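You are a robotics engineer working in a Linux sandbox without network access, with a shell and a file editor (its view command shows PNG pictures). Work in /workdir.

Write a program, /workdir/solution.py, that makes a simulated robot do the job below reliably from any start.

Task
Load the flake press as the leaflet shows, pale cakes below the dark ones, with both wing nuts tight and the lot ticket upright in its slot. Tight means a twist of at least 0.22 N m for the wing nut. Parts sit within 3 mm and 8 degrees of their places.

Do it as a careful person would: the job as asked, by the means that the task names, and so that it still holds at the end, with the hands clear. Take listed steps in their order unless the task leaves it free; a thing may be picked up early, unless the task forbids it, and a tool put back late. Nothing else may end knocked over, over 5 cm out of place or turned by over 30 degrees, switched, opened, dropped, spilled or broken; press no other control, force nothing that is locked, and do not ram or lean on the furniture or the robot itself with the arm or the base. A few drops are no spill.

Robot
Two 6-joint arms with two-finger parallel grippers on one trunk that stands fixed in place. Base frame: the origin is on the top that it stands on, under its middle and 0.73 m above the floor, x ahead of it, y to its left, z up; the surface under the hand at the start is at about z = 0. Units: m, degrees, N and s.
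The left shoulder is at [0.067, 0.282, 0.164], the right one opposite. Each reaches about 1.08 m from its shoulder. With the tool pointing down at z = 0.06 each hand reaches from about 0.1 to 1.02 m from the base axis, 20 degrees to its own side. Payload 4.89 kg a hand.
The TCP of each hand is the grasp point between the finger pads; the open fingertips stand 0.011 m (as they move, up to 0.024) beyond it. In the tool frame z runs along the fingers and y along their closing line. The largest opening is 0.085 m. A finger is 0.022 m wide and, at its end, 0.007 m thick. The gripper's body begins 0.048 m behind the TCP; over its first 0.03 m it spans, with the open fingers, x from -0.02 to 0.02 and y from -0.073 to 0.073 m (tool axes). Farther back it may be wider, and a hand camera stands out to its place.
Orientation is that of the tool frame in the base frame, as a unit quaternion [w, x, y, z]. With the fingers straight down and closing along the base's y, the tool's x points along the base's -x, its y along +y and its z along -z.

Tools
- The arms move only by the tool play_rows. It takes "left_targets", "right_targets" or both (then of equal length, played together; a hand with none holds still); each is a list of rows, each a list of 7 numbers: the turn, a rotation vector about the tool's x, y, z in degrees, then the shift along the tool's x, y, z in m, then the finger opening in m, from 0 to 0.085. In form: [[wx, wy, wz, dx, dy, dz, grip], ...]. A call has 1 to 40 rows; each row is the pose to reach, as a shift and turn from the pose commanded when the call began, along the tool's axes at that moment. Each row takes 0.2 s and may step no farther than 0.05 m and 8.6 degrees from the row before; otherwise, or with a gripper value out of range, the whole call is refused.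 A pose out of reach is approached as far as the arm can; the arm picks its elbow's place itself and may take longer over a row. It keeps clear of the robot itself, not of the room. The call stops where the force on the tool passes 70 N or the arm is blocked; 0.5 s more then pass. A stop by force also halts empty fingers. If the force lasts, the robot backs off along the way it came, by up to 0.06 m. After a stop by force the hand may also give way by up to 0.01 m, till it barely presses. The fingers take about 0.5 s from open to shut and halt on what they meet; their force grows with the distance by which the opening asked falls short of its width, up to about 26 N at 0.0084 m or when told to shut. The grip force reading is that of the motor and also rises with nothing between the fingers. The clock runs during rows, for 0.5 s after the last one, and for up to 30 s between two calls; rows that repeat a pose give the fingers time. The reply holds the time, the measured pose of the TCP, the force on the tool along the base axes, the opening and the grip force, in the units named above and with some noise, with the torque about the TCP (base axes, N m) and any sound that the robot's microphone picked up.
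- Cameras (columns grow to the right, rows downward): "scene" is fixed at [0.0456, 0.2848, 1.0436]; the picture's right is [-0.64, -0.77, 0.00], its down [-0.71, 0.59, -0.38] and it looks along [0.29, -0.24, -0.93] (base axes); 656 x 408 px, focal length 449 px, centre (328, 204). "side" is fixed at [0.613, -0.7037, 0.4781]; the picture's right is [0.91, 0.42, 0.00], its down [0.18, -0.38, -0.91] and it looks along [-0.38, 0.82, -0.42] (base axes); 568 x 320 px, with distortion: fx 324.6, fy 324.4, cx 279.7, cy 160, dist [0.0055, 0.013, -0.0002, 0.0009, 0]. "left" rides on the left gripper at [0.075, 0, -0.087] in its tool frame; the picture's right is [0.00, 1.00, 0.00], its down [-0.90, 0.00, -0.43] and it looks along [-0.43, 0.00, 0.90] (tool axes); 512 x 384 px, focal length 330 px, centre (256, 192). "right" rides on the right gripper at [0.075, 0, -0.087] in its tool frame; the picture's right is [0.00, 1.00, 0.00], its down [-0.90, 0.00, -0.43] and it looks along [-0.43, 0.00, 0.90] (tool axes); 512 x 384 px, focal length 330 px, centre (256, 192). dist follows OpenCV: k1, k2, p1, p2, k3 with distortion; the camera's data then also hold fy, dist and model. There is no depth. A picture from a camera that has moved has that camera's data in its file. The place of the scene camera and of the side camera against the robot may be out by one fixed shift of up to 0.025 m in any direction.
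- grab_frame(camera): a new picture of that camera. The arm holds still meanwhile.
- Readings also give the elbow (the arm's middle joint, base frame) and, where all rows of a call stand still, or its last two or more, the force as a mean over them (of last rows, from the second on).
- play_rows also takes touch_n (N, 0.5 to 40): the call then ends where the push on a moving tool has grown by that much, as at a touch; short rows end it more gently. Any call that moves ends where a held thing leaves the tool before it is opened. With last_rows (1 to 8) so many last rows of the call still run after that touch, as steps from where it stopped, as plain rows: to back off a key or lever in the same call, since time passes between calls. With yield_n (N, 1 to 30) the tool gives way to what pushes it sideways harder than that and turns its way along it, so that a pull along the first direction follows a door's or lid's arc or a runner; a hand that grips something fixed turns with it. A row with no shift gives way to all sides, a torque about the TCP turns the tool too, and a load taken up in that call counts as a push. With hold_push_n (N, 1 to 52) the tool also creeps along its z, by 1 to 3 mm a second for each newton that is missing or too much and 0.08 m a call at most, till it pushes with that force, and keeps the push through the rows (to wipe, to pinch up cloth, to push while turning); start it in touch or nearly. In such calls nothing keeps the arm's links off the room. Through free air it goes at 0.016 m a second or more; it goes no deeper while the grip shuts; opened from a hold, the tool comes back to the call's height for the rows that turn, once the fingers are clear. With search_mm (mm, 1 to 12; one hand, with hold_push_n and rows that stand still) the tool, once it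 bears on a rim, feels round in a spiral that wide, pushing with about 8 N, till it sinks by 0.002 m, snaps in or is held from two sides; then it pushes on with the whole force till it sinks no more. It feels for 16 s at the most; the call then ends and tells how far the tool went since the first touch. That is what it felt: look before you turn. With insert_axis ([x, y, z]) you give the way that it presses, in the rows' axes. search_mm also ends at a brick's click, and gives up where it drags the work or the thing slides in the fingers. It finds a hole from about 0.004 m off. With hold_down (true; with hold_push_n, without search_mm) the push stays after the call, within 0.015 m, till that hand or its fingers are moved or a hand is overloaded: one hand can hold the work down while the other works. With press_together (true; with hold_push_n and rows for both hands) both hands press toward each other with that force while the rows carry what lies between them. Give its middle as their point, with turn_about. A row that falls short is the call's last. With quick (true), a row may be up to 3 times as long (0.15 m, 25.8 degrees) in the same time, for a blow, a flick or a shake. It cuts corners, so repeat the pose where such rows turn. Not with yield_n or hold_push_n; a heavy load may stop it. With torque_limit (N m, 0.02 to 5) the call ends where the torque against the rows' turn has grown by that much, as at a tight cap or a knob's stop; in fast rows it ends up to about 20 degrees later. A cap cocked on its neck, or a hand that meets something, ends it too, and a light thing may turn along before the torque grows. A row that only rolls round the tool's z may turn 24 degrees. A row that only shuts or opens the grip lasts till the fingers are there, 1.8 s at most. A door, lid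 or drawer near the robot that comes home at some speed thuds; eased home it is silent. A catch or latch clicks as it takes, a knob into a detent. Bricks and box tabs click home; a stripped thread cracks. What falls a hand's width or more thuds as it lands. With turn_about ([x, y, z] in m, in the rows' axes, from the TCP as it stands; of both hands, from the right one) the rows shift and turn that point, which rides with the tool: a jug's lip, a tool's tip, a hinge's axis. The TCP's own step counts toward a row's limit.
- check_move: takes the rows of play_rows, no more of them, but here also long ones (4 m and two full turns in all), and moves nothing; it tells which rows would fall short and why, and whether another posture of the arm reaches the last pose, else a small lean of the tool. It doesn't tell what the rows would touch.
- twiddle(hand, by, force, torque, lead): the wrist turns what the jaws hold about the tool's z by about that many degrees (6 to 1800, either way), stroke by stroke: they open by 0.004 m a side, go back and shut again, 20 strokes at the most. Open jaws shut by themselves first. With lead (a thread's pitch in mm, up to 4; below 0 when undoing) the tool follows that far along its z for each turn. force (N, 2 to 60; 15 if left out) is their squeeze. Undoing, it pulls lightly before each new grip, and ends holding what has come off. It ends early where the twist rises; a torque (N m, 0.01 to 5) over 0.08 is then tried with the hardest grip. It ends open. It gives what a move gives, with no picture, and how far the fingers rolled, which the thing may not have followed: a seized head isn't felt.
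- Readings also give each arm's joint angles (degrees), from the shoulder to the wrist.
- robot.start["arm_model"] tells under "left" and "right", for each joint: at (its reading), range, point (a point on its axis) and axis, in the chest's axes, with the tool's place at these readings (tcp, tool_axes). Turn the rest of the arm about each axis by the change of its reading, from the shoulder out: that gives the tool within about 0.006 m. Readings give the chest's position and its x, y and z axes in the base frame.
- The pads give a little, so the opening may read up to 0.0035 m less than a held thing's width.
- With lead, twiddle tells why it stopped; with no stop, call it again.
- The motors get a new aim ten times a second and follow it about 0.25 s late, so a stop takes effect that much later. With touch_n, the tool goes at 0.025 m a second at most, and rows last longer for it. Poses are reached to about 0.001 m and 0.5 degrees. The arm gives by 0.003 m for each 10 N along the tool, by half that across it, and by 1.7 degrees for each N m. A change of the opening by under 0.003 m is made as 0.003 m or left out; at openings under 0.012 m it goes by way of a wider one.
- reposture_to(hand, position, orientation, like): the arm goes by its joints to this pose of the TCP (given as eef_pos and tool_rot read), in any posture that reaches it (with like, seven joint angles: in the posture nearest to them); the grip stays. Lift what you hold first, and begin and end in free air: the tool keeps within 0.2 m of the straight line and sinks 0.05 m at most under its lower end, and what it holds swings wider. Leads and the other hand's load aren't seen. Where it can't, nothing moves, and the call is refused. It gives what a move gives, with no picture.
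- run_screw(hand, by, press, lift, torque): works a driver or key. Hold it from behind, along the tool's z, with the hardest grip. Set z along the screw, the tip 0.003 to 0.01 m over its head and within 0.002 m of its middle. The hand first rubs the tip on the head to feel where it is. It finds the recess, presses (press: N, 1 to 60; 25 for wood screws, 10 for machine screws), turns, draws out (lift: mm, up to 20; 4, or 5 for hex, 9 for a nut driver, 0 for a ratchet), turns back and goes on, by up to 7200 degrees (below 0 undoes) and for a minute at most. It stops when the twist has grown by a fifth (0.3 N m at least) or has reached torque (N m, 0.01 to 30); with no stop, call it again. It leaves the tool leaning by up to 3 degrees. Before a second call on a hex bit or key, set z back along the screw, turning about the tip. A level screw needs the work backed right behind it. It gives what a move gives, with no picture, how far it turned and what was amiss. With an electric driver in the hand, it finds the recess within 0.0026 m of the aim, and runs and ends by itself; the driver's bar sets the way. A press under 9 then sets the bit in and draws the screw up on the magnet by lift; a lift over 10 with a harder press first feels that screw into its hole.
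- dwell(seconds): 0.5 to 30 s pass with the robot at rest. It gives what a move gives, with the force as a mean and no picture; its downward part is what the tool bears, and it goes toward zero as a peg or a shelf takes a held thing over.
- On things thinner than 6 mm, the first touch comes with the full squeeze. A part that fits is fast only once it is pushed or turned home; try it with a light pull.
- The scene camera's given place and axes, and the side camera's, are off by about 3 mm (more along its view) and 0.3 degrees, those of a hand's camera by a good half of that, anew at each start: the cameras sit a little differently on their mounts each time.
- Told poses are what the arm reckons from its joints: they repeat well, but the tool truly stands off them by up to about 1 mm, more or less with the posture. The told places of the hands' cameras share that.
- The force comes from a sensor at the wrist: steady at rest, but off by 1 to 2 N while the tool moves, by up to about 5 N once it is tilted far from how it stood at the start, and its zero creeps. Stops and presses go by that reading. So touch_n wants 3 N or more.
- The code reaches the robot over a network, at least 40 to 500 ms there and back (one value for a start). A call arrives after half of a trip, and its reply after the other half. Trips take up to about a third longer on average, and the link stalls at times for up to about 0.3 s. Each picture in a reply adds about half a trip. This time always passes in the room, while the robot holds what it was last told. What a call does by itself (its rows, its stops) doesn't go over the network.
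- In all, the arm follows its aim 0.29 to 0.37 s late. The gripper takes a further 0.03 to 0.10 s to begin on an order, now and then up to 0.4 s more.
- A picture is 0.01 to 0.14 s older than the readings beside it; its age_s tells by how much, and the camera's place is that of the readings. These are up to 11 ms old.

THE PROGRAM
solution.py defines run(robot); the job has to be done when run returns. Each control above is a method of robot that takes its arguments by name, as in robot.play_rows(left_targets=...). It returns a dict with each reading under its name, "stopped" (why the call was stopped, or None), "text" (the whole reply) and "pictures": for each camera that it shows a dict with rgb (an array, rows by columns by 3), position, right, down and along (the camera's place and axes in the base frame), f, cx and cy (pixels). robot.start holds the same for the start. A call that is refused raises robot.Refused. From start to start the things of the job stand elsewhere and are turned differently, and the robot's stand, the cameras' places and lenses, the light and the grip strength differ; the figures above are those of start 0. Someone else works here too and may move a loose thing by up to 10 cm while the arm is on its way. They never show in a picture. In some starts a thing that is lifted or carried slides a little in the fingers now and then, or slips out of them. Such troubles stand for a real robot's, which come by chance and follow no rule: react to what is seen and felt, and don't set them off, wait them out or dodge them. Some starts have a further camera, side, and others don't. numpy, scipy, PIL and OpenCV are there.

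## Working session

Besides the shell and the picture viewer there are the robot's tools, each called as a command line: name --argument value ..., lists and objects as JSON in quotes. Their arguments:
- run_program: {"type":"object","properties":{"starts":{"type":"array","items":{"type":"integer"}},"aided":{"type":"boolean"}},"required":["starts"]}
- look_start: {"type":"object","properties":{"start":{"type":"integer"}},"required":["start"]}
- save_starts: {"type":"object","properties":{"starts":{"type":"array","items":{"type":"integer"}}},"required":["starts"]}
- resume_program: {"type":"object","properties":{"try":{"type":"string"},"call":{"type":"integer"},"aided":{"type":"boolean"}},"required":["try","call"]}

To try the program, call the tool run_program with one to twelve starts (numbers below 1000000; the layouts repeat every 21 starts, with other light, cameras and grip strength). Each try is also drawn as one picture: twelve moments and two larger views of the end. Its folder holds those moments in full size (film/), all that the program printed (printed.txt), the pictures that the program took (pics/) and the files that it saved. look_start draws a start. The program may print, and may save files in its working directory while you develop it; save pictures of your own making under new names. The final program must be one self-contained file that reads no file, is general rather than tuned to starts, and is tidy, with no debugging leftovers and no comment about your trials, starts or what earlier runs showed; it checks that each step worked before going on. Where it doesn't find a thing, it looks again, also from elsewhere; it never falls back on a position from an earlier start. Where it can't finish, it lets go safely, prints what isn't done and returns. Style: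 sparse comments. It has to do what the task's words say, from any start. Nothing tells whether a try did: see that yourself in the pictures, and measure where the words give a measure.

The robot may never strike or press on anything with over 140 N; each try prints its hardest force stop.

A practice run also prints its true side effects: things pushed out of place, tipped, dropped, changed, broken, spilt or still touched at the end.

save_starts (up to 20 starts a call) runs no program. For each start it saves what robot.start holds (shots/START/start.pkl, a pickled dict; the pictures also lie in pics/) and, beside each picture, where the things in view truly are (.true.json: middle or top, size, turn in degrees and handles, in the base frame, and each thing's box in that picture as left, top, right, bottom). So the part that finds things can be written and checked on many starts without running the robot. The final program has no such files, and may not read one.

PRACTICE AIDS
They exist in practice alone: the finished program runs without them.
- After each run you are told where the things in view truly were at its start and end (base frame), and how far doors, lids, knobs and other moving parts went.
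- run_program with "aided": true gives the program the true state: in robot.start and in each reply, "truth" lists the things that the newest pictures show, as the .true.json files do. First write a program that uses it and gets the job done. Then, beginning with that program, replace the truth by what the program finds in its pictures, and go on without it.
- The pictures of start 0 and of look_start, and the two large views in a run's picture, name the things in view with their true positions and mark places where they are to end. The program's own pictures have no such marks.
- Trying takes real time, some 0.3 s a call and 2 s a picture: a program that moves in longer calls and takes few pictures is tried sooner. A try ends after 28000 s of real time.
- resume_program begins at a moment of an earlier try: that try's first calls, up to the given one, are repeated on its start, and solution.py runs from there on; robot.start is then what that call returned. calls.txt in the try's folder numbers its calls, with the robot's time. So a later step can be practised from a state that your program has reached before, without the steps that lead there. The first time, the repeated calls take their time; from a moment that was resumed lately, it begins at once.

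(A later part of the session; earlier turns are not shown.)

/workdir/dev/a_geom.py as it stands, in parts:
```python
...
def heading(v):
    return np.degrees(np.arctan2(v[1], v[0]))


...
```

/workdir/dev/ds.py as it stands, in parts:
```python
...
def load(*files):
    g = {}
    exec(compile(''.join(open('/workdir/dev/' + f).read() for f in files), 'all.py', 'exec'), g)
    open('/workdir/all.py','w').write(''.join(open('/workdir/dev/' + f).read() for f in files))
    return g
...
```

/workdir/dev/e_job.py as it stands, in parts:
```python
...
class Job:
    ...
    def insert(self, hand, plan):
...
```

run_program --starts '[2,3]' --aided true

```text
start 2: the program ran to its end; ended at 1271 s after 666 calls; force stops 0; side effects: none; picture: runs/018_start2/film.png
truly, at the start (base frame, m): press bed middle [0.335, -0.021, 0.065], turned 32.0 degrees; pale leaf cake middle [0.233, 0.319, 0.019], turned 114.0 degrees; dark leaf cake middle [0.315, 0.3, 0.019], turned -95.0 degrees; parting plate middle [0.312, -0.185, 0.023], turned -90.0 degrees; follower block middle [0.397, 0.3, 0.025], turned -90.0 degrees; die spring middle [0.22, 0.122, 0.024], turned -151.0 degrees; pale leaf cake middle [0.222, 0.218, 0.019], turned -118.0 degrees; dark leaf cake middle [0.315, 0.215, 0.019], turned -85.0 degrees; parting plate middle [0.312, -0.27, 0.023], turned -90.0 degrees; follower block middle [0.428, 0.223, 0.025], turned 167.0 degrees; die spring middle [0.386, 0.133, 0.024], turned 3.0 degrees; yoke bar middle [0.4, -0.25, 0.017], turned -90.0 degrees; lot ticket middle [0.315, -0.335, 0.036], turned 180.0 degrees; wing nut middle [0.21, -0.205, 0.022], turned 175.0 degrees; wing nut middle [0.215, -0.249, 0.022], turned 54.0 degrees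; flake press leaflet middle [0.61, -0.024, 0.133], turned -92.0 degrees
truly, at the end (base frame, m): press bed middle [0.336, -0.022, 0.065], turned 31.0 degrees; pale leaf cake middle [0.305, -0.04, 0.026], turned -149.0 degrees; dark leaf cake middle [0.366, -0.002, 0.047], turned -58.0 degrees; parting plate middle [0.306, -0.041, 0.036], turned -59.0 degrees; follower block middle [0.366, -0.002, 0.069], turned -59.0 degrees; die spring middle [0.26, -0.068, 0.108], turned -178.0 degrees; pale leaf cake middle [0.366, -0.003, 0.026], turned 121.0 degrees; dark leaf cake middle [0.305, -0.041, 0.047], turned -59.0 degrees; parting plate middle [0.366, -0.002, 0.036], turned -149.0 degrees; follower block middle [0.305, -0.04, 0.069], turned -149.0 degrees; die spring middle [0.411, 0.025, 0.108], turned 3.0 degrees; yoke bar middle [0.336, -0.021, 0.089], turned -149.0 degrees; lot ticket middle [0.355, -0.053, 0.043], turned -149.0 degrees; wing nut middle [0.411, 0.025, 0.131], turned -85.0 degrees; wing nut middle [0.26, -0.068, 0.131], turned -161.0 degrees; filter flannel middle [0.425, -0.503, 0.02], its own corners [[0.413, -0.508, 0.001], [0.348, -0.59, 0.01], [0.378, -0.591, 0.041], [0.548, -0.441, 0.001]], 26% lying open
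-0.9, 0.1] [1.1, -0.3, 0.3] 0.7819 3.646
[424]   lowered 0.5102 3.113 [0.7, -0.2, 0.5] [-0.2, -0.2]
[427]   thread 304.4 0.1529 0.1529 False
[470]   run down 1980 <[259.4, -67.9, 147.3] yaw -162.9 tilt 179.7> [0.0, 0.1, 0.0]
[474]   seated wing nut -1 [0.6, -0.3, -0.3] 9.415 0.5151
[474] == wing nut None
[483]   inspect 3 <[211.1, -204.8, 21.5] yaw -5.3 tilt 0.0> 0.8213
[483]   grasp 1.278 <[211.1, -204.8, 36.9] yaw 174.7 tilt 180.0> 0.018
[486]   pre-grasp [-0.0, 0.1, -0.0] 0.4384 0.7865
[488]   gripped 0.0178 20.5 [-0.2, -0.1, -0.1]
[489] == wing nut wing nut
[493]   TRUE hold wing nut [0.7, 0.4, -0.8] tilt 1
[493]   press check [[-0.4, 0.5], [-0.4, -0.3]] 0.666
[493]   hold [0.2, -1.1, 0.0] [0.9, -0.4, 0.4] 0.7444 3.505
[496]   lowered 2.435 3.136 [1.3, -0.1, 0.5] [0.8, -0.5]
[497]   STOP stopped in row 2 (right hand): it sank and bears again, or is held from two sides; the commanded pose is now the measured one
[497]   search (the right tool went since the first touch: [-0.0019, -0.0007, -0.0045])
[499]   again -1.965 [0.6, -0.2, 0.1]
[502]   thread 295.9 0.1503 0.1503 False
[545]   run down 1980 <[412.7, 25.0, 145.2] yaw -178.6 tilt 179.3> [0.0, 0.2, 0.0]
[549]   seated wing nut 1 [0.6, -1.2, 0.2] 5.464 0.3021
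[549] == tightening None
[553]   press check [[-0.4, -1.2], [-0.4, -0.8]] 0.5927
[583]   tighten 1 312 (0 0 0.01 0.02 0.02 -0.01 0 0.01 -0.01 0.03 0 -0.01 0.02 0.02 0.08 -0.02 -0.04 -0.08 0.02 0.01 0.04 0.09 0.1 0.15) 0.0178
[588]   press check [[0.1, -0.5], [0.1, -1.4]] 0.6055
[609]   tighten -1 228 (0 0.01 0.07 0.1 0.14 0.14 0.21 0.18 0.18 0.19 0.14 0.18 0.2 0.22 0.16 0.17 0.18 0.44) 0.0185
[614]   press check [[-0.3, -0.9], [-0.3, -0.9]] 0.5673
[618]   tighten 1 20 (0.69) 0.0196
[623]   press check [[0.2, -0.2], [0.2, -0.8]] 0.5488
[627]   tighten -1 20 (0.95) 0.0203
[629] == lot ticket None
[639] press right 3 <[336.7, -21.2, 0.0] yaw 31.3 tilt 0.0> 0.8247 [-0.7, -0.5, -3.1, -0.0, 0.1, 0.1]
[648]   inspect 3 <[316.2, -335.2, 35.5] yaw -0.1 tilt 1.0> 0.7081
[648]   grasp 0.4082 <[315.9, -334.5, 76.9] yaw 179.9 tilt 179.0> 0.004
[651]   pre-grasp [-0.2, -0.4, 0.0] 1.431 0.8634
[653]   gripped 0.0038 17.9 [0.3, 0.5, 0.4]
[654] == lot ticket lot ticket
[657]   TRUE hold lot ticket [1.4, -0.5, -1.0] tilt 1
[657]   press check [[1.3, -0.3], [1.3, -0.5]] 0.6135
[657]   hold [0.0, -1.2, -0.1] [1.0, -0.3, -1.7] 0.6899 1.17
[660]   lowered -0.08719 7.956 [1.0, 0.0, 0.2] [0.7, 0.0]
[664]   seated lot ticket 0 [-0.2, -0.1, 0.1] 0.2337 0.6548
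left: None

start 3: the program ran to its end; ended at 1479 s after 907 calls; force stops 0; side effects: wj nut1 is still touched; picture: runs/018_start3/film.png
truly, at the start (base frame, m): press bed middle [0.275, -0.016, 0.065], turned 157.0 degrees; pale leaf cake middle [0.205, 0.318, 0.019], turned -15.0 degrees; dark leaf cake middle [0.315, 0.3, 0.019], turned -95.0 degrees; parting plate middle [0.312, -0.185, 0.023], turned -90.0 degrees; follower block middle [0.397, 0.3, 0.025], turned -90.0 degrees; die spring middle [0.326, 0.152, 0.024], turned 75.0 degrees; pale leaf cake middle [0.202, 0.164, 0.019], turned 135.0 degrees; dark leaf cake middle [0.315, 0.215, 0.019], turned -85.0 degrees; parting plate middle [0.312, -0.27, 0.023], turned -90.0 degrees; follower block middle [0.397, 0.215, 0.025], turned -90.0 degrees; die spring middle [0.217, 0.231, 0.024], turned 151.0 degrees; yoke bar middle [0.4, -0.25, 0.017], turned -90.0 degrees; lot ticket middle [0.315, -0.335, 0.036], turned 180.0 degrees; wing nut middle [0.233, -0.19, 0.022], turned 90.0 degrees; wing nut middle [0.237, -0.322, 0.022], turned -39.0 degrees; flake press leaflet middle [0.594, 0.049, 0.133], turned -85.0 degrees
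truly, at the end (base frame, m): press bed middle [0.275, -0.016, 0.065], turned 157.0 degrees; pale leaf cake middle [0.242, -0.002, 0.026], turned 157.0 degrees; dark leaf cake middle [0.309, -0.03, 0.047], turned -113.0 degrees; parting plate middle [0.242, -0.002, 0.036], turned 157.0 degrees; follower block middle [0.308, -0.03, 0.069], turned -112.0 degrees; die spring middle [0.193, 0.019, 0.108], turned 41.0 degrees; pale leaf cake middle [0.309, -0.03, 0.026], turned -23.0 degrees; dark leaf cake middle [0.242, -0.002, 0.047], turned -113.0 degrees; parting plate middle [0.309, -0.03, 0.036], turned 157.0 degrees; follower block middle [0.242, -0.002, 0.069], turned -113.0 degrees; die spring middle [0.357, -0.051, 0.108], turned 124.0 degrees; yoke bar middle [0.275, -0.016, 0.089], turned 157.0 degrees; lot ticket middle [0.315, -0.335, 0.036], turned 180.0 degrees; wing nut middle [0.233, -0.19, 0.022], turned 90.0 degrees; wing nut middle [0.449, -0.45, 0.344], turned 0.0 degrees; filter flannel middle [0.425, -0.503, 0.02], its own corners [[0.413, -0.508, 0.001], [0.348, -0.59, 0.01], [0.378, -0.591, 0.041], [0.548, -0.441, 0.001]], 26% lying open
ut [0.8, 0.3, -0.4] tilt 1
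[798]   hold [0.0, 1.4, -0.0] [-1.0, 0.4, 1.1] 0.7484 1.932
[800]   down [0.2, 0.0, 0.1]
[802] == wing nut None
[811]   inspect 3 <[308.1, -434.6, 10.5] yaw -0.0 tilt 0.0> 0.8297
[811]   grasp 7.823 <[309.5, -434.6, 26.8] yaw 180.0 tilt 175.0> 0.018
[814]   pre-grasp [-0.2, -0.1, 0.0] 0.003193 0.7843
[816]   gripped 0.018 41.7 [0.6, -0.3, 0.5]
[817] == wing nut wing nut
[817]   staging 1 <[308.0, -435.0, 10.5] yaw -0.0 tilt 0.0> <[310.0, -435.0, 27.3] yaw 180.0 tilt 175.0>
[820]   TRUE hold wing nut [0.5, -0.3, -0.1] tilt 0
[820]   hold [0.0, 2.0, 0.0] [-1.1, 0.5, 0.8] 0.7486 2.986
[822]   down [-0.8, 0.0, -0.1]
[824] == wing nut None
[833]   inspect 3 <[307.6, -434.8, 10.5] yaw -0.5 tilt 0.0> 0.8414
[833]   grasp 7.821 <[309.0, -434.8, 26.8] yaw 179.5 tilt 175.0> 0.018
[836]   pre-grasp [0.2, 0.1, 0.0] 0.0459 0.7933
[838]   gripped 0.018 41.6 [0.4, -0.5, 0.1]
[839] == wing nut wing nut
[839]   staging 1 <[308.0, -435.0, 10.5] yaw -0.0 tilt 0.0> <[309.7, -435.0, 26.9] yaw 180.0 tilt 175.0>
[842]   TRUE hold wing nut [0.4, -0.0, -0.8] tilt 1
[842]   hold [-0.1, 1.1, 0.1] [-1.0, 0.0, 0.7] 0.7739 2.154
[844]   down [-0.4, 0.1, -0.1]
[846] == wing nut None
[855]   inspect 3 <[308.1, -434.9, 10.5] yaw -0.1 tilt 0.0> 0.8258
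[855]   grasp 7.824 <[309.5, -434.9, 26.8] yaw 179.9 tilt 175.0> 0.018
[858]   pre-grasp [-0.1, 0.2, 0.0] 0.1287 0.7873
[860]   gripped 0.018 42.1 [-0.2, -0.0, -0.2]
[861] == wing nut wing nut
[861]   staging 1 <[308.0, -435.0, 10.5] yaw -0.0 tilt 0.0> <[309.1, -435.0, 26.6] yaw 180.0 tilt 175.0>
[864]   TRUE hold wing nut [1.2, 0.2, 0.1] tilt 1
[864]   hold [0.0, 1.2, 0.0] [-0.7, 0.2, 0.5] 0.7531 1.787
[866]   down [-0.1, -0.4, -0.0]
[868] == wing nut None
[877]   inspect 3 <[308.0, -435.2, 10.5] yaw -0.1 tilt 0.0> 0.8285
[877]   grasp 7.826 <[309.4, -435.2, 26.8] yaw 179.9 tilt 175.0> 0.018
[880]   pre-grasp [-0.2, -0.2, 0.0] 0.1384 0.7809
[882]   gripped 0.018 41.5 [-0.0, 0.0, 0.0]
[883] == wing nut wing nut
[883]   staging 1 <[308.0, -435.0, 10.5] yaw -0.0 tilt 0.0> <[309.4, -435.0, 26.8] yaw 180.0 tilt 175.0>
[886]   TRUE hold wing nut [0.9, 0.1, 0.2] tilt 0
[886]   hold [0.0, 1.6, 0.0] [-0.6, 0.6, 0.5] 0.7582 2.151
[888]   down [0.2, 0.2, -0.1]
[890] == wing nut None
[899]   inspect 3 <[308.3, -434.9, 10.5] yaw -0.4 tilt 0.0> 0.8151
[899]   grasp 7.821 <[309.7, -434.9, 26.8] yaw 179.6 tilt 175.0> 0.018
[902]   pre-grasp [-0.4, -0.0, 0.0] 0.2359 0.7747
[904]   gripped 0.018 41.3 [0.2, -0.4, 0.0]
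left: wing nut
```

```bash
cd /workdir && cat > /tmp/t9.py <<'E'
import sys; sys.path.insert(0,'/workdir/dev')
from ds import *
g=load('a_geom.py'); globals().update(g)
calls=pickle.load(open(glob.glob('/workdir/runs/'+sys.argv[1])[0]+'/calls.pkl','rb'))
for i in range(int(sys.argv[2]),int(sys.argv[3])):
    n,kw,r=calls[i]
    if n!='play_rows': continue
    w,*xyz=r['right_tool_rot']; R=Rotation.from_quat([*xyz,w]).as_matrix(); p=np.array(r['right_eef_pos'])
    t=min([t for t in r['truth'] if t['name']=='wing nut'],key=lambda t:norm(t['centre']-p))
    y=heading(R[:,0])
    print(i,(p*1000).round(1),'hand %.1f nut %d rel %.0f'%(y,t['yaw'],(t['yaw']-y+90)%180-90),t['centre'][2],'gap %.1f'%(r['right_finger_gap']*1000),r['right_wrist_torque'],r['right_ft_force'], r['right_grip_force'])
E
python3 /tmp/t9.py 018_start2 553 628; grep -E "lowered|search|again|hold|Looking" runs/018_start2/printed.txt | cut -c1-150 | sed -n 1,60p
```

```text
553 [412.3  25.8 144.6] hand 16.4 nut 163 rel -33 0.132 gap 50.0 [-0.02, 0.11, 0.03] [0.7, 0.1, 0.2] 0.0
554 [412.3  25.8 144.7] hand 16.4 nut 163 rel -33 0.132 gap 50.0 [-0.04, 0.12, 0.04] [0.8, 0.2, 0.3] 0.1
555 [412.8  25.  145. ] hand 16.3 nut 168 rel -28 0.132 gap 17.8 [-0.02, 0.06, 0.0] [1.5, -2.6, 0.7] 20.7
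556 [412.8  24.7 144.9] hand -3.7 nut 149 rel -27 0.132 gap 17.8 [0.05, 0.12, 0.04] [2.6, -4.5, 0.9] 21.0
557 [412.6  24.4 145. ] hand -23.4 nut 129 rel -28 0.132 gap 17.8 [-0.17, 0.08, 0.04] [2.0, -4.4, 1.2] 21.1
558 [412.3  24.1 144.9] hand -43.6 nut 109 rel -27 0.132 gap 17.8 [0.01, -0.02, 0.05] [1.9, -4.0, 0.3] 21.2
559 [412.1  24.  144.8] hand -63.3 nut 91 rel -26 0.132 gap 17.8 [-0.14, 0.2, 0.06] [-1.1, -6.7, 1.6] 21.3
560 [411.8  24.  144.7] hand -83.4 nut 71 rel -26 0.131 gap 17.8 [-0.09, 0.19, 0.06] [-1.1, -7.2, 1.6] 21.1
561 [411.4  24.1 144.6] hand -103.4 nut 53 rel -24 0.131 gap 17.8 [-0.16, 0.23, 0.03] [-1.3, -6.7, 1.6] 20.5
562 [411.3  24.3 144.5] hand -123.4 nut 33 rel -24 0.131 gap 17.8 [-0.07, 0.29, 0.04] [-2.8, -2.5, 1.4] 21.0
563 [411.3  24.6 144.4] hand -143.3 nut 14 rel -23 0.131 gap 17.5 [-0.02, 0.09, 0.05] [-3.5, -3.0, 1.0] 21.1
564 [411.1  24.9 144.3] hand -163.4 nut -5 rel -22 0.131 gap 17.8 [-0.01, 0.26, 0.03] [-2.7, -2.5, 1.4] 20.5
565 [411.4  25.  144.3] hand 176.6 nut -24 rel -21 0.131 gap 17.8 [0.01, 0.09, 0.07] [-3.0, -2.9, 0.9] 21.1
566 [411.4  25.  144.3] hand 168.6 nut -31 rel -20 0.131 gap 17.8 [-0.01, 0.16, 0.04] [-2.8, -2.6, 1.8] 20.4
567 [411.5  25.  144.2] hand 160.8 nut -39 rel -20 0.131 gap 17.8 [-0.03, 0.22, 0.03] [-2.3, -3.5, 1.2] 20.7
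568 [411.5  25.  144.2] hand 152.8 nut -47 rel -20 0.131 gap 17.8 [-0.08, 0.14, 0.06] [-3.4, -3.1, 1.3] 20.6
569 [411.5  25.1 144.2] hand 144.6 nut -55 rel -20 0.131 gap 17.8 [-0.04, 0.13, 0.06] [0.0, -3.2, 0.7] 21.0
570 [411.4  25.3 144.4] hand 136.5 nut -61 rel -17 0.131 gap 17.8 [-0.14, 0.18, 0.12] [-0.4, -2.8, 2.1] 20.8
571 [411.4  25.2 144.3] hand 128.7 nut -61 rel -10 0.131 gap 17.8 [-0.17, 0.16, 0.02] [-1.1, -3.5, 3.5] 21.1
572 [411.4  25.3 144.2] hand 120.7 nut -61 rel -2 0.131 gap 17.8 [-0.01, 0.19, 0.0] [-3.7, -3.5, 2.3] 20.9
573 [411.5  25.2 144.1] hand 112.4 nut -62 rel 6 0.131 gap 17.8 [-0.01, 0.09, -0.04] [-4.0, -3.2, 1.1] 20.3
574 [411.5  25.  144.2] hand 104.4 nut -62 rel 14 0.131 gap 17.8 [0.0, 0.2, 0.06] [-1.0, -4.2, 1.1] 20.9
575 [411.7  25.6 144.2] hand 96.6 nut -62 rel 21 0.131 gap 17.8 [-0.02, 0.23, 0.05] [-2.3, 0.6, 1.4] 21.1
576 [411.7  25.4 144.3] hand 88.7 nut -63 rel 28 0.131 gap 17.8 [-0.09, 0.15, 0.08] [-1.3, -2.9, 1.1] 20.7
577 [411.7  25.2 144.3] hand 80.6 nut -68 rel 31 0.131 gap 17.8 [0.0, 0.2, 0.13] [-0.3, -3.3, -0.1] 20.6
578 [411.7  25.2 144.3] hand 73.0 nut -75 rel 32 0.131 gap 17.8 [-0.09, 0.05, 0.14] [-0.8, -3.0, -0.6] 21.4
579 [411.7  25.2 144.2] hand 73.2 nut -75 rel 32 0.131 gap 50.0 [-0.06, 0.12, -0.03] [0.6, 0.5, -0.5] 0.1
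580 [412.   25.8 144.1] hand -107.4 nut -75 rel 32 0.131 gap 50.0 [0.02, 0.09, 0.02] [0.3, -0.1, 0.2] 0.1
581 [411.7  25.6 144.2] hand -107.2 nut -76 rel 31 0.131 gap 17.8 [-0.02, 0.09, 0.12] [-1.0, -1.4, 1.5] 20.8
582 [411.7  25.5 144.1] hand -115.2 nut -83 rel 32 0.131 gap 17.8 [-0.18, 0.16, 0.19] [0.2, -0.6, 2.8] 20.8
583 [411.7  25.5 144.1] hand -115.3 nut -83 rel 32 0.131 gap 50.0 [-0.07, 0.15, -0.01] [0.6, 0.5, -0.2] 0.0
584 [411.9  25.5 184.1] hand -115.3 nut -83 rel 32 0.131 gap 50.0 [0.02, 0.01, 0.0] [-0.1, 0.1, 0.1] 0.2
586 [258.9 -67.3 186.9] hand 16.8 nut 28 rel 11 0.132 gap 50.0 [-0.01, 0.18, -0.02] [1.0, 0.3, 0.6] 0.0
588 [260.1 -67.3 147.6] hand 31.9 nut 28 rel -4 0.132 gap 50.0 [0.0, 0.14, 0.03] [0.7, 0.2, -0.1] 0.1
589 [260.1 -67.3 147.6] hand 31.9 nut 28 rel -4 0.132 gap 50.0 [0.03, 0.13, 0.02] [0.7, 0.0, 0.0] 0.0
590 [260.3 -67.5 147.7] hand 31.9 nut 28 rel -4 0.132 gap 17.8 [-0.09, 0.04, 0.04] [0.3, -1.4, 1.8] 21.0
591 [260.  -67.8 147.7] hand 11.9 nut 22 rel 10 0.132 gap 17.8 [0.04, 0.02, 0.02] [0.4, -0.1, 0.5] 20.2
592 [260.1 -68.  147.6] hand -8.1 nut 17 rel 25 0.132 gap 17.8 [-0.07, 0.11, 0.03] [0.4, 0.1, 0.7] 20.9
593 [260.  -68.1 147.6] hand -28.1 nut 2 rel 30 0.132 gap 17.8 [0.0, 0.12, 0.09] [0.2, 0.4, 0.9] 20.8
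594 [259.9 -68.1 147.5] hand -48.1 nut -18 rel 30 0.132 gap 17.8 [-0.1, 0.04, 0.12] [-0.3, -0.3, 3.6] 21.0
595 [259.8 -68.1 147.4] hand -68.0 nut -38 rel 30 0.132 gap 17.8 [0.01, 0.14, 0.16] [-0.1, -1.0, 3.3] 20.4
596 [259.8 -68.  147.3] hand -87.7 nut -57 rel 31 0.132 gap 17.8 [-0.16, 0.12, 0.16] [-0.8, -3.5, 4.3] 20.6
597 [259.8 -68.1 147.2] hand -107.7 nut -76 rel 32 0.132 gap 17.8 [-0.18, 0.15, 0.23] [0.6, 0.1, 3.8] 20.5
598 [259.8 -68.1 147.2] hand -116.0 nut -85 rel 31 0.132 gap 17.8 [0.03, 0.17, 0.2] [0.3, -0.4, 3.0] 20.8
599 [259.8 -68.  147.2] hand -123.9 nut -92 rel 32 0.132 gap 17.8 [-0.06, 0.06, 0.2] [0.9, 0.4, 0.5] 21.4
600 [259.8 -68.  147.2] hand -131.8 nut -100 rel 32 0.132 gap 17.8 [-0.01, 0.08, 0.21] [0.5, -0.1, 0.7] 21.1
601 [259.8 -68.  147.1] hand -139.7 nut -108 rel 32 0.132 gap 17.8 [0.02, 0.18, 0.16] [0.6, 0.0, 1.6] 20.4
602 [259.8 -68.  147.1] hand -147.7 nut -116 rel 32 0.132 gap 17.8 [0.02, 0.1, 0.2] [0.2, -0.6, 1.3] 20.4
603 [259.8 -68.  147.1] hand -155.7 nut -124 rel 32 0.132 gap 17.8 [-0.02, 0.12, 0.22] [1.0, 0.0, 0.8] 20.4
604 [259.8 -68.  147.1] hand -163.7 nut -132 rel 32 0.132 gap 17.8 [0.01, 0.12, 0.24] [0.9, 0.8, 0.3] 20.5
605 [259.7 -67.8 146.9] hand -171.6 nut -140 rel 32 0.132 gap 17.8 [0.11, 0.16, 0.18] [0.4, -0.2, 0.8] 20.7
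606 [259.7 -67.8 146.9] hand -179.8 nut -148 rel 32 0.132 gap 17.8 [0.04, 0.09, 0.19] [0.4, 0.0, 0.3] 20.6
607 [259.7 -67.8 146.9] hand 172.1 nut -156 rel 32 0.131 gap 17.8 [0.07, 0.07, 0.2] [0.3, -0.2, 0.8] 20.4
608 [259.7 -67.8 146.8] hand 164.7 nut -163 rel 32 0.131 gap 18.5 [0.02, 0.19, 0.46] [0.6, -0.6, 0.4] 20.5
609 [259.7 -67.7 146.8] hand 163.9 nut -163 rel 33 0.131 gap 50.4 [-0.03, 0.04, 0.0] [0.0, 0.4, 0.2] 0.1
610 [259.5 -67.8 187.1] hand 163.9 nut -163 rel 33 0.131 gap 50.4 [-0.09, 0.11, 0.02] [0.5, 0.7, -0.3] 0.1
612 [412.1  25.5 184. ] hand -115.4 nut -83 rel 32 0.131 gap 50.4 [-0.02, 0.06, 0.01] [0.3, 0.0, 0.2] 0.1
614 [411.9  25.8 144.2] hand -100.6 nut -83 rel 18 0.131 gap 50.4 [0.01, 0.12, 0.01] [0.7, 0.1, 0.0] 0.1
615 [411.9  25.8 144.3] hand -100.6 nut -83 rel 18 0.131 gap 50.4 [-0.01, 0.1, 0.01] [0.5, 0.2, 0.4] 0.0
616 [411.9  25.8 144.4] hand -100.6 nut -83 rel 18 0.131 gap 17.8 [0.09, 0.21, -0.01] [0.9, -0.4, 0.9] 21.0
617 [411.7  25.3 144.5] hand -119.0 nut -84 rel 35 0.131 gap 19.6 [0.27, 0.22, 0.7] [-0.7, -3.0, 3.4] 20.3
618 [411.6  25.3 143.8] hand -120.3 nut -85 rel 35 0.131 gap 50.0 [0.07, 0.11, 0.01] [0.6, -0.2, 0.1] 0.1
619 [411.5  25.2 183.5] hand -120.3 nut -85 rel 35 0.131 gap 50.0 [0.01, 0.15, 0.0] [0.9, 0.1, -0.5] 0.0
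621 [259.8 -67.6 186. ] hand -16.2 nut -162 rel 34 0.131 gap 50.0 [0.04, 0.18, 0.02] [1.1, 0.0, 0.1] 0.1
623 [259.9 -67.2 147.1] hand -1.3 nut -162 rel 19 0.131 gap 50.0 [0.05, 0.06, 0.02] [0.3, -0.2, 0.9] 0.1
624 [259.9 -67.2 147.2] hand -1.3 nut -162 rel 19 0.131 gap 50.0 [-0.02, 0.16, 0.02] [1.0, 0.3, 0.5] 0.1
625 [260.1 -67.8 147.4] hand -1.3 nut -162 rel 19 0.131 gap 17.8 [0.0, 0.15, 0.03] [0.5, -2.9, 1.5] 21.2
626 [259.8 -67.7 147.3] hand -19.1 nut -163 rel 36 0.131 gap 20.3 [-0.07, 0.12, 0.97] [1.0, -0.2, 2.1] 20.2
627 [259.9 -67.7 147. ] hand -21.1 nut -163 rel 38 0.131 gap 50.0 [0.02, 0.13, 0.03] [0.7, 0.2, 0.7] 0.1
[45]   TRUE hold pale leaf cake [-0.7, 0.4, 0.2] tilt 0
[45]   hold [-0.0, -0.5, 0.0] [-0.9, 0.6, 1.3] 0.7052 2.379
[67]   TRUE hold pale leaf cake [-1.1, -0.4, 0.4] tilt 0
[67]   hold [0.0, -0.5, 0.0] [-1.5, 0.1, 1.7] 0.7191 1.829
[70]   lowered 1.597 45 [-1.2, -0.2, 0.8] [0.4, 0.2]
[91]   TRUE hold pale leaf cake [-0.2, 0.1, 0.1] tilt 0
[91]   hold [-0.0, 0.6, 0.0] [-0.9, -0.2, 1.8] 0.6986 1.993
[94]   lowered 0.3985 45 [-0.8, 0.3, 1.6] [0.0, -0.5]
[126]   TRUE hold parting plate [0.4, 0.1, -0.5] tilt 2
[126]   hold [0.3, 0.3, -0.3] [-0.7, -0.4, 0.4] 0.6006 2.022
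[129]   lowered 1.198 29 [1.5, 0.1, 1.0] [-0.6, -0.1]
[150]   TRUE hold parting plate [1.1, 0.2, -0.6] tilt 0
[150]   hold [-0.0, -0.3, 0.1] [-0.0, -0.3, 0.4] 0.7236 1.18
[153]   lowered 2.197 29 [0.8, -0.5, 1.0] [0.7, 0.1]
[185]   TRUE hold dark leaf cake [-0.8, 0.0, 0.3] tilt 0
[185]   hold [0.1, 0.2, 0.0] [-1.9, 0.1, 1.9] 0.6327 2.576
[188]   lowered -0.1998 24.01 [0.0, -0.1, 1.0] [-0.1, -0.4]
[209]   TRUE hold dark leaf cake [-0.5, -0.4, -0.0] tilt 0
[209]   hold [0.0, -0.2, -0.1] [-0.9, 0.3, 2.3] 0.6152 2.793
[212]   lowered 0.1944 24 [-0.4, -0.1, 1.1] [0.3, -0.3]
[233]   TRUE hold follower block [-0.3, -0.2, 0.3] tilt 0
[233]   hold [0.1, -1.4, 0.0] [-1.0, 0.3, 1.2] 0.445 1.869
[236]   lowered -0.09998 8.006 [0.1, -0.2, 0.8] [-0.0, -0.1]
[257]   TRUE hold follower block [-0.6, -0.1, 0.0] tilt 0
[257]   hold [0.1, -0.7, 0.1] [-1.3, 0.2, 1.6] 0.5766 1.747
[260]   TRUE hold follower block [-0.1, 0.4, 0.4] tilt 0
[263]   TRUE hold follower block [-0.3, -0.1, 0.2] tilt 0
[266]   TRUE hold follower block [-0.3, 0.1, 0.4] tilt 0
[269]   TRUE hold follower block [-0.6, -0.2, 0.4] tilt 0
[269]   hold [0.1, -0.8, 0.0] [-1.3, 0.2, 1.3] 0.5661 1.726
[272]   lowered -0.005556 8.001 [0.1, 0.2, 1.6] [0.3, 0.2]
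[304]   TRUE hold yoke bar [0.8, 0.0, -0.5] tilt 0
[304]   hold [-0.0, 0.4, -0.3] [-0.2, -0.4, -0.1] 0.7856 2.824
[307]   lowered -0.07997 48.01 [-0.4, -0.2, -0.9] [0.1, -0.0]
[339]   TRUE hold die spring [-0.4, 0.9, 0.2] tilt 1
[339]   hold [-0.0, -5.6, -0.0] [3.8, 0.3, -4.8] 0.764 3.924
[342]   lowered -0.3902 36.01 [-0.6, 0.2, 1.9] [0.3, -0.3]
[363]   TRUE hold die spring [-0.7, 0.4, -0.0] tilt 0
[363]   hold [-0.0, -3.7, -0.0] [2.0, -0.1, -2.7] 0.7342 2.332
[366]   lowered -0.2141 35.99 [-0.4, 0.1, 1.7] [0.3, -0.1]
[398]   TRUE hold wing nut [0.4, 0.4, 0.1] tilt 0
[398]   hold [-0.1, 1.2, -0.0] [-0.8, 0.3, 0.8] 0.7774 1.549
[421]   TRUE hold wing nut [0.6, -0.1, 0.1] tilt 1
[421]   hold [-0.1, -0.9, 0.1] [1.1, -0.3, 0.3] 0.7819 3.646
[424]   lowered 0.5102 3.113 [0.7, -0.2, 0.5] [-0.2, -0.2]
[493]   TRUE hold wing nut [0.7, 0.4, -0.8] tilt 1
[493]   hold [0.2, -1.1, 0.0] [0.9, -0.4, 0.4] 0.7444 3.505
[496]   lowered 2.435 3.136 [1.3, -0.1, 0.5] [0.8, -0.5]
[497]   STOP stopped in row 2 (right hand): it sank and bears again, or is held from two sides; the commanded pose is now the measured one
[497]   search (the right tool went since the first touch: [-0.0019, -0.0007, -0.0045])
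[499]   again -1.965 [0.6, -0.2, 0.1]
[657]   TRUE hold lot ticket [1.4, -0.5, -1.0] tilt 1
[657]   hold [0.0, -1.2, -0.1] [1.0, -0.3, -1.7] 0.6899 1.17
[660]   lowered -0.08719 7.956 [1.0, 0.0, 0.2] [0.7, 0.0]
```

```bash
cd /workdir && for r in 014 015 016; do echo == $r; cut -c1-420 runs/${r}_start20/printed.txt | head -40; done; sed -n 255,275p runs/018_start2/calls.txt | head -0; grep -A3 -E "^\[25[0-9]\]|^\[26[0-9]\]" runs/018_start2/printed.txt | grep -E "press" | head
```

```text
== 014
arrive [0.1 0.4 0.3] [-0.23  0.    0.  ]
   hold [0.1 0.5 0.3] [0. 0. 0.]
   hold [0.1 0.5 0.3] [0. 0. 0.]
   hold [0.1 0.5 0.3] [0. 0. 0.]
   dwell [0.1 0.5 0.3] [0. 0. 0.]
arrive [ 0.3 -0.3 -0.1] [-0.11  0.2  -0.16]
   hold [ 0.3 -0.2  0. ] [-0.07  0.36 -0.16]
   hold [ 0.3 -0.2  0. ] [-0.07  0.36 -0.16]
   hold [ 0.3 -0.2  0. ] [-0.07  0.36 -0.16]
   dwell [ 0.3 -0.2  0. ] [-0.07  0.36 -0.16]
arrive [0.4 0.1 0.6] [-0.02  0.26 -0.16]
   hold [ 0.3 -0.1  0.4] [ 0.1   0.06 -0.16]
   hold [ 0.3 -0.1  0.4] [ 0.1   0.06 -0.16]
   hold [ 0.3 -0.1  0.4] [ 0.1   0.06 -0.16]
   dwell [ 0.3 -0.1  0.4] [ 0.1   0.06 -0.16]
arrive [ 0.1 -0.5  0.4] [ 0.1   0.06 -0.16]
   hold [ 0.1 -0.5  0.4] [ 0.1   0.06 -0.16]
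   hold [ 0.1 -0.5  0.4] [ 0.1   0.06 -0.16]
   hold [ 0.1 -0.5  0.4] [ 0.1   0.06 -0.16]
   dwell [ 0.1 -0.5  0.4] [ 0.1   0.06 -0.16]
arrive [-0.1  0.   0.3] [ 0.1   0.06 -0.17]
   hold [-0.1  0.   0.3] [ 0.1   0.06 -0.17]
   hold [-0.1  0.   0.3] [ 0.1   0.06 -0.17]
   hold [-0.1  0.   0.3] [ 0.1   0.06 -0.17]
   dwell [-0.1  0.   0.3] [ 0.1   0.06 -0.17]
arrive [0.2 0.3 0.2] [ 0.29  0.14 -0.23]
   hold [0.2 0.2 0.3] [ 0.15  0.07 -0.27]
   hold [0.2 0.2 0.3] [ 0.15  0.07 -0.27]
   hold [0.2 0.2 0.3] [ 0.15  0.07 -0.27]
   dwell [0.2 0.2 0.3] [ 0.15  0.07 -0.27]
arrive [ 0.3 -0.1 -0.6] [-0.06 -0.1  -0.25]
   hold [ 0.3 -0.2 -0.1] [ 0.26 -0.02  0.  ]
   hold [ 0.3 -0.2 -0.1] [ 0.26 -0.02  0.  ]
   hold [ 0.3 -0.2 -0.1] [ 0.26 -0.02  0.  ]
   dwell [ 0.3 -0.2 -0.1] [ 0.26 -0.02  0.  ]
== 015
left (0.182, 0.037, 0.145)
ooooooooooooooooooooooooooooooo.....
oooooooooooooooooo....ooooooooo.oooo
left (0.173, 0.0, 0.145)
oooooooooooooooooooooooooooooo......
....................................
left (0.188, -0.037, 0.145)
oooooooooooooooooooooooooooooo......
....................................
left (0.2, 0.0, 0.145)
ooooooooooooooooooooooooooooooo.....
oooooooooooooooooooooooooooooo..oooo
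right (0.182, 0.037, 0.145)
.......ooooooooooooooooooooooooooooo
....................................
right (0.173, 0.0, 0.145)
.......ooooooooooooooooooooooooooooo
....................................
right (0.188, -0.037, 0.145)
......oooooooooooooooooooooooooooooo
ooooo.oooooooooo...ooooooooooooooooo
right (0.2, 0.0, 0.145)
......oooooooooooooooooooooooooooooo
ooooo..ooooooooooooooooooooooooooooo
== 016
touch p [440.8 -16.7 154.3] gap 17.9 F [-3.5 -0.1  1.6] M [ 0.    0.04 -0.01] gf 22.0 stopped in row 7 (right hand): the force on the tool changed by as much as was asked; the commanded pose now lies on the row's line, as far along as the tool got []
first p [439.7 -17.6 153.4] gap 17.9 F [-7.6 -2.8  4.7] M [-0.06  0.13  0.04] gf 22.6 None []
pull p [439.8 -17.6 153.4] gap 17.9 F [-0.6 -0.4  1.1] M [ 0.02 -0.03  0.01] gf 22.8 stopped in row 5 (right hand): the force on the tool changed by as much as was asked; the commanded pose now lies on the row's line, as far along as the tool got []
run down p [440.8 -16.4 147.4] gap 17.9 F [4.4 2.9 0.6] M [ 0.19 -0.07  0.03] gf 22.9 None []
    506.2 [([0.269, -0.07, 0.108], -102.0), ([0.441, -0.016, 0.108], 32.0), ([0.315, -0.335, 0.036], 180.0), ([0.44, -0.017, 0.132], -138.0), ([0.251, -0.282, 0.022], -38.0)]
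touch p [269.4 -69.2 158.4] gap 17.9 F [-0.3 -0.3  1.2] M [ 0.03 -0.05  0.01] gf 22.5 stopped in row 5 (right hand): the force on the tool changed by as much as was asked; the commanded pose now lies on the row's line, as far along as the tool got []
first p [271.2 -70.2 156.8] gap 17.9 F [ 6.2 -1.1  2. ] M [-0.08 -0.32  0.02] gf 22.7 None []
pull p [271.2 -70.2 156.8] gap 17.9 F [ 0.4 -0.1  0.5] M [ 0.01 -0.08  0.  ] gf 23.2 stopped in row 5 (right hand): the force on the tool changed by as much as was asked; the commanded pose now lies on the row's line, as far along as the tool got []
run down p [271.4 -70.5 150.5] gap 17.9 F [ 4.3 -4.3  0.2] M [-0.16 -0.01  0.02] gf 23.1 None []
    628.9 [([0.269, -0.069, 0.108], -102.0), ([0.44, -0.016, 0.108], 32.0), ([0.315, -0.335, 0.036], 180.0), ([0.44, -0.017, 0.132], -139.0), ([0.27, -0.069, 0.132], 169.0)]
0 0.04 1.5 | 1 0.03 0.8 | 2 0.05 0.7 | 3 0.03 0.4 | 4 0.03 0.6 | 5 0.03 1.4 | 6 0.03 1.1 | 7 0.05 1.1 | 8 0.05 1.1 | 9 0.05 0.9 | 10 0.04 1.1 | 11 0.05 1.1 | 12 0.03 1.5 | 13 0.03 0.6 | 14 0.04 0.4 | 15 0.04 0.5 | 16 0.04 0.2 | 17 0.04 0.8 | 18 0.03 0.9 | 19 0.05 0.9 | 20 0.06 1.0 | 21 0.04 1.1 | 
    689.0 [([0.269, -0.07, 0.107], -103.0), ([0.44, -0.016, 0.108], 32.0), ([0.315, -0.335, 0.036], 180.0), ([0.44, -0.017, 0.132], -139.0), ([0.27, -0.069, 0.131], 89.0)]
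tight p [270.9 -70.7 148.3] gap 17.9 F [-1.2 -3.5  1.1] M [-0.14 -0.2   0.04] gf 22.8 None []
0 0.06 3.1 | 1 0.09 3.2 | 2 0.11 3.3 | 3 0.08 1.7 | 4 0.18 0.6 | 5 0.26 0.2 | 6 0.4 0.5 | 
    715.3 [([0.269, -0.07, 0.107], -103.0), ([0.441, -0.017, 0.108], 31.0), ([0.315, -0.335, 0.036], 180.0), ([0.44, -0.017, 0.131], 120.0), ([0.27, -0.069, 0.131], 89.0)]
tight p [440.1 -17.1 146.6] gap 17.9 F [ 0.3 -0.9  0.5] M [0.17 0.01 0.4 ] gf 22.4 None []
0 0.0 11.8 | 1 -0.03 14.3 | 2 0.13 10.6 | 3 0.02 1.6 | 4 -0.01 0.3 | 5 -0.01 0.2 | 6 -0.01 0.8 | 7 0.0 0.9 | 8 0.01 0.7 | 9 -0.01 3.2 | 10 0.02 3.8 | 11 -0.01 4.0 | 12 0.01 4.1 | 13 0.52 8.6 | 
    769.4 [([0.265, -0.072, 0.107], -108.0), ([0.441, -0.035, 0.108], 26.0), ([0.315, -0.335, 0.036], 180.0), ([0.44, -0.035, 0.131], 115.0)]
tight p [270.2 -69.5 154.6] gap 9.6 F [-22.    4.9   8.6] M [-0.02  0.2   0.52] gf 22.9 None []
ticket p [ 314.7 -335.9   76.7] gap 3.9 F [-0.2 -0.2  0.7] M [ 0.01 -0.04  0.  ] gf 19.7 None []
lifted p [ 315.5 -336.   116.5] gap 3.9 F [-0.6 -0.2  0.3] M [ 0.02 -0.08 -0.01] gf 19.4 None []
    782.7 [([0.265, -0.072, 0.107], -108.0), ([0.441, -0.035, 0.108], 26.0), ([0.316, -0.336, 0.076], 180.0), ([0.44, -0.035, 0.131], 115.0)]
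[ 0.36605165 -0.07914832  0.09119338]
    786.2 [([0.265, -0.072, 0.107], -108.0), ([0.441, -0.035, 0.108], 26.0), ([0.368, -0.083, 0.069], -164.0), ([0.44, -0.035, 0.131], 115.0)]
in p [367.7 -80.4 108.2] gap 4.4 F [-0.3 -4.3  0.3] M [-0.23 -0.1  -0.05] gf 19.9 stopped in row 3 (right hand): the force on the tool changed by as much as was asked; the commanded pose now lies on the row's line, as far along as the tool got []
    788.1 [([0.265, -0.072, 0.107], -108.0), ([0.441, -0.035, 0.108], 26.0), ([0.368, -0.083, 0.067], -164.0), ([0.44, -0.035, 0.131], 115.0)]
open p [367.8 -80.7 108.2] gap 12.0 F [ 0.1 -2.7  1. ] M [-0.06 -0.1  -0.01] gf 0.1 None []
    791.0 [([0.265, -0.07, 0.107], -109.0), ([0.441, -0.034, 0.108], 26.0), ([0.372, -0.119, 0.017], -167.0), ([0.44, -0.035, 0.131], 115.0)]
[257]   press check [[0.3, -0.0], [0.3, -2.5]] 0.6023
[266] press left 3 <[335.3, -21.3, 0.0] yaw 31.5 tilt 0.0> 0.8033 [1.3, -2.1, 1.7, -0.1, -0.0, -0.0]
[269]   press check [[0.2, 0.1], [0.2, -2.3]] 0.6054
```

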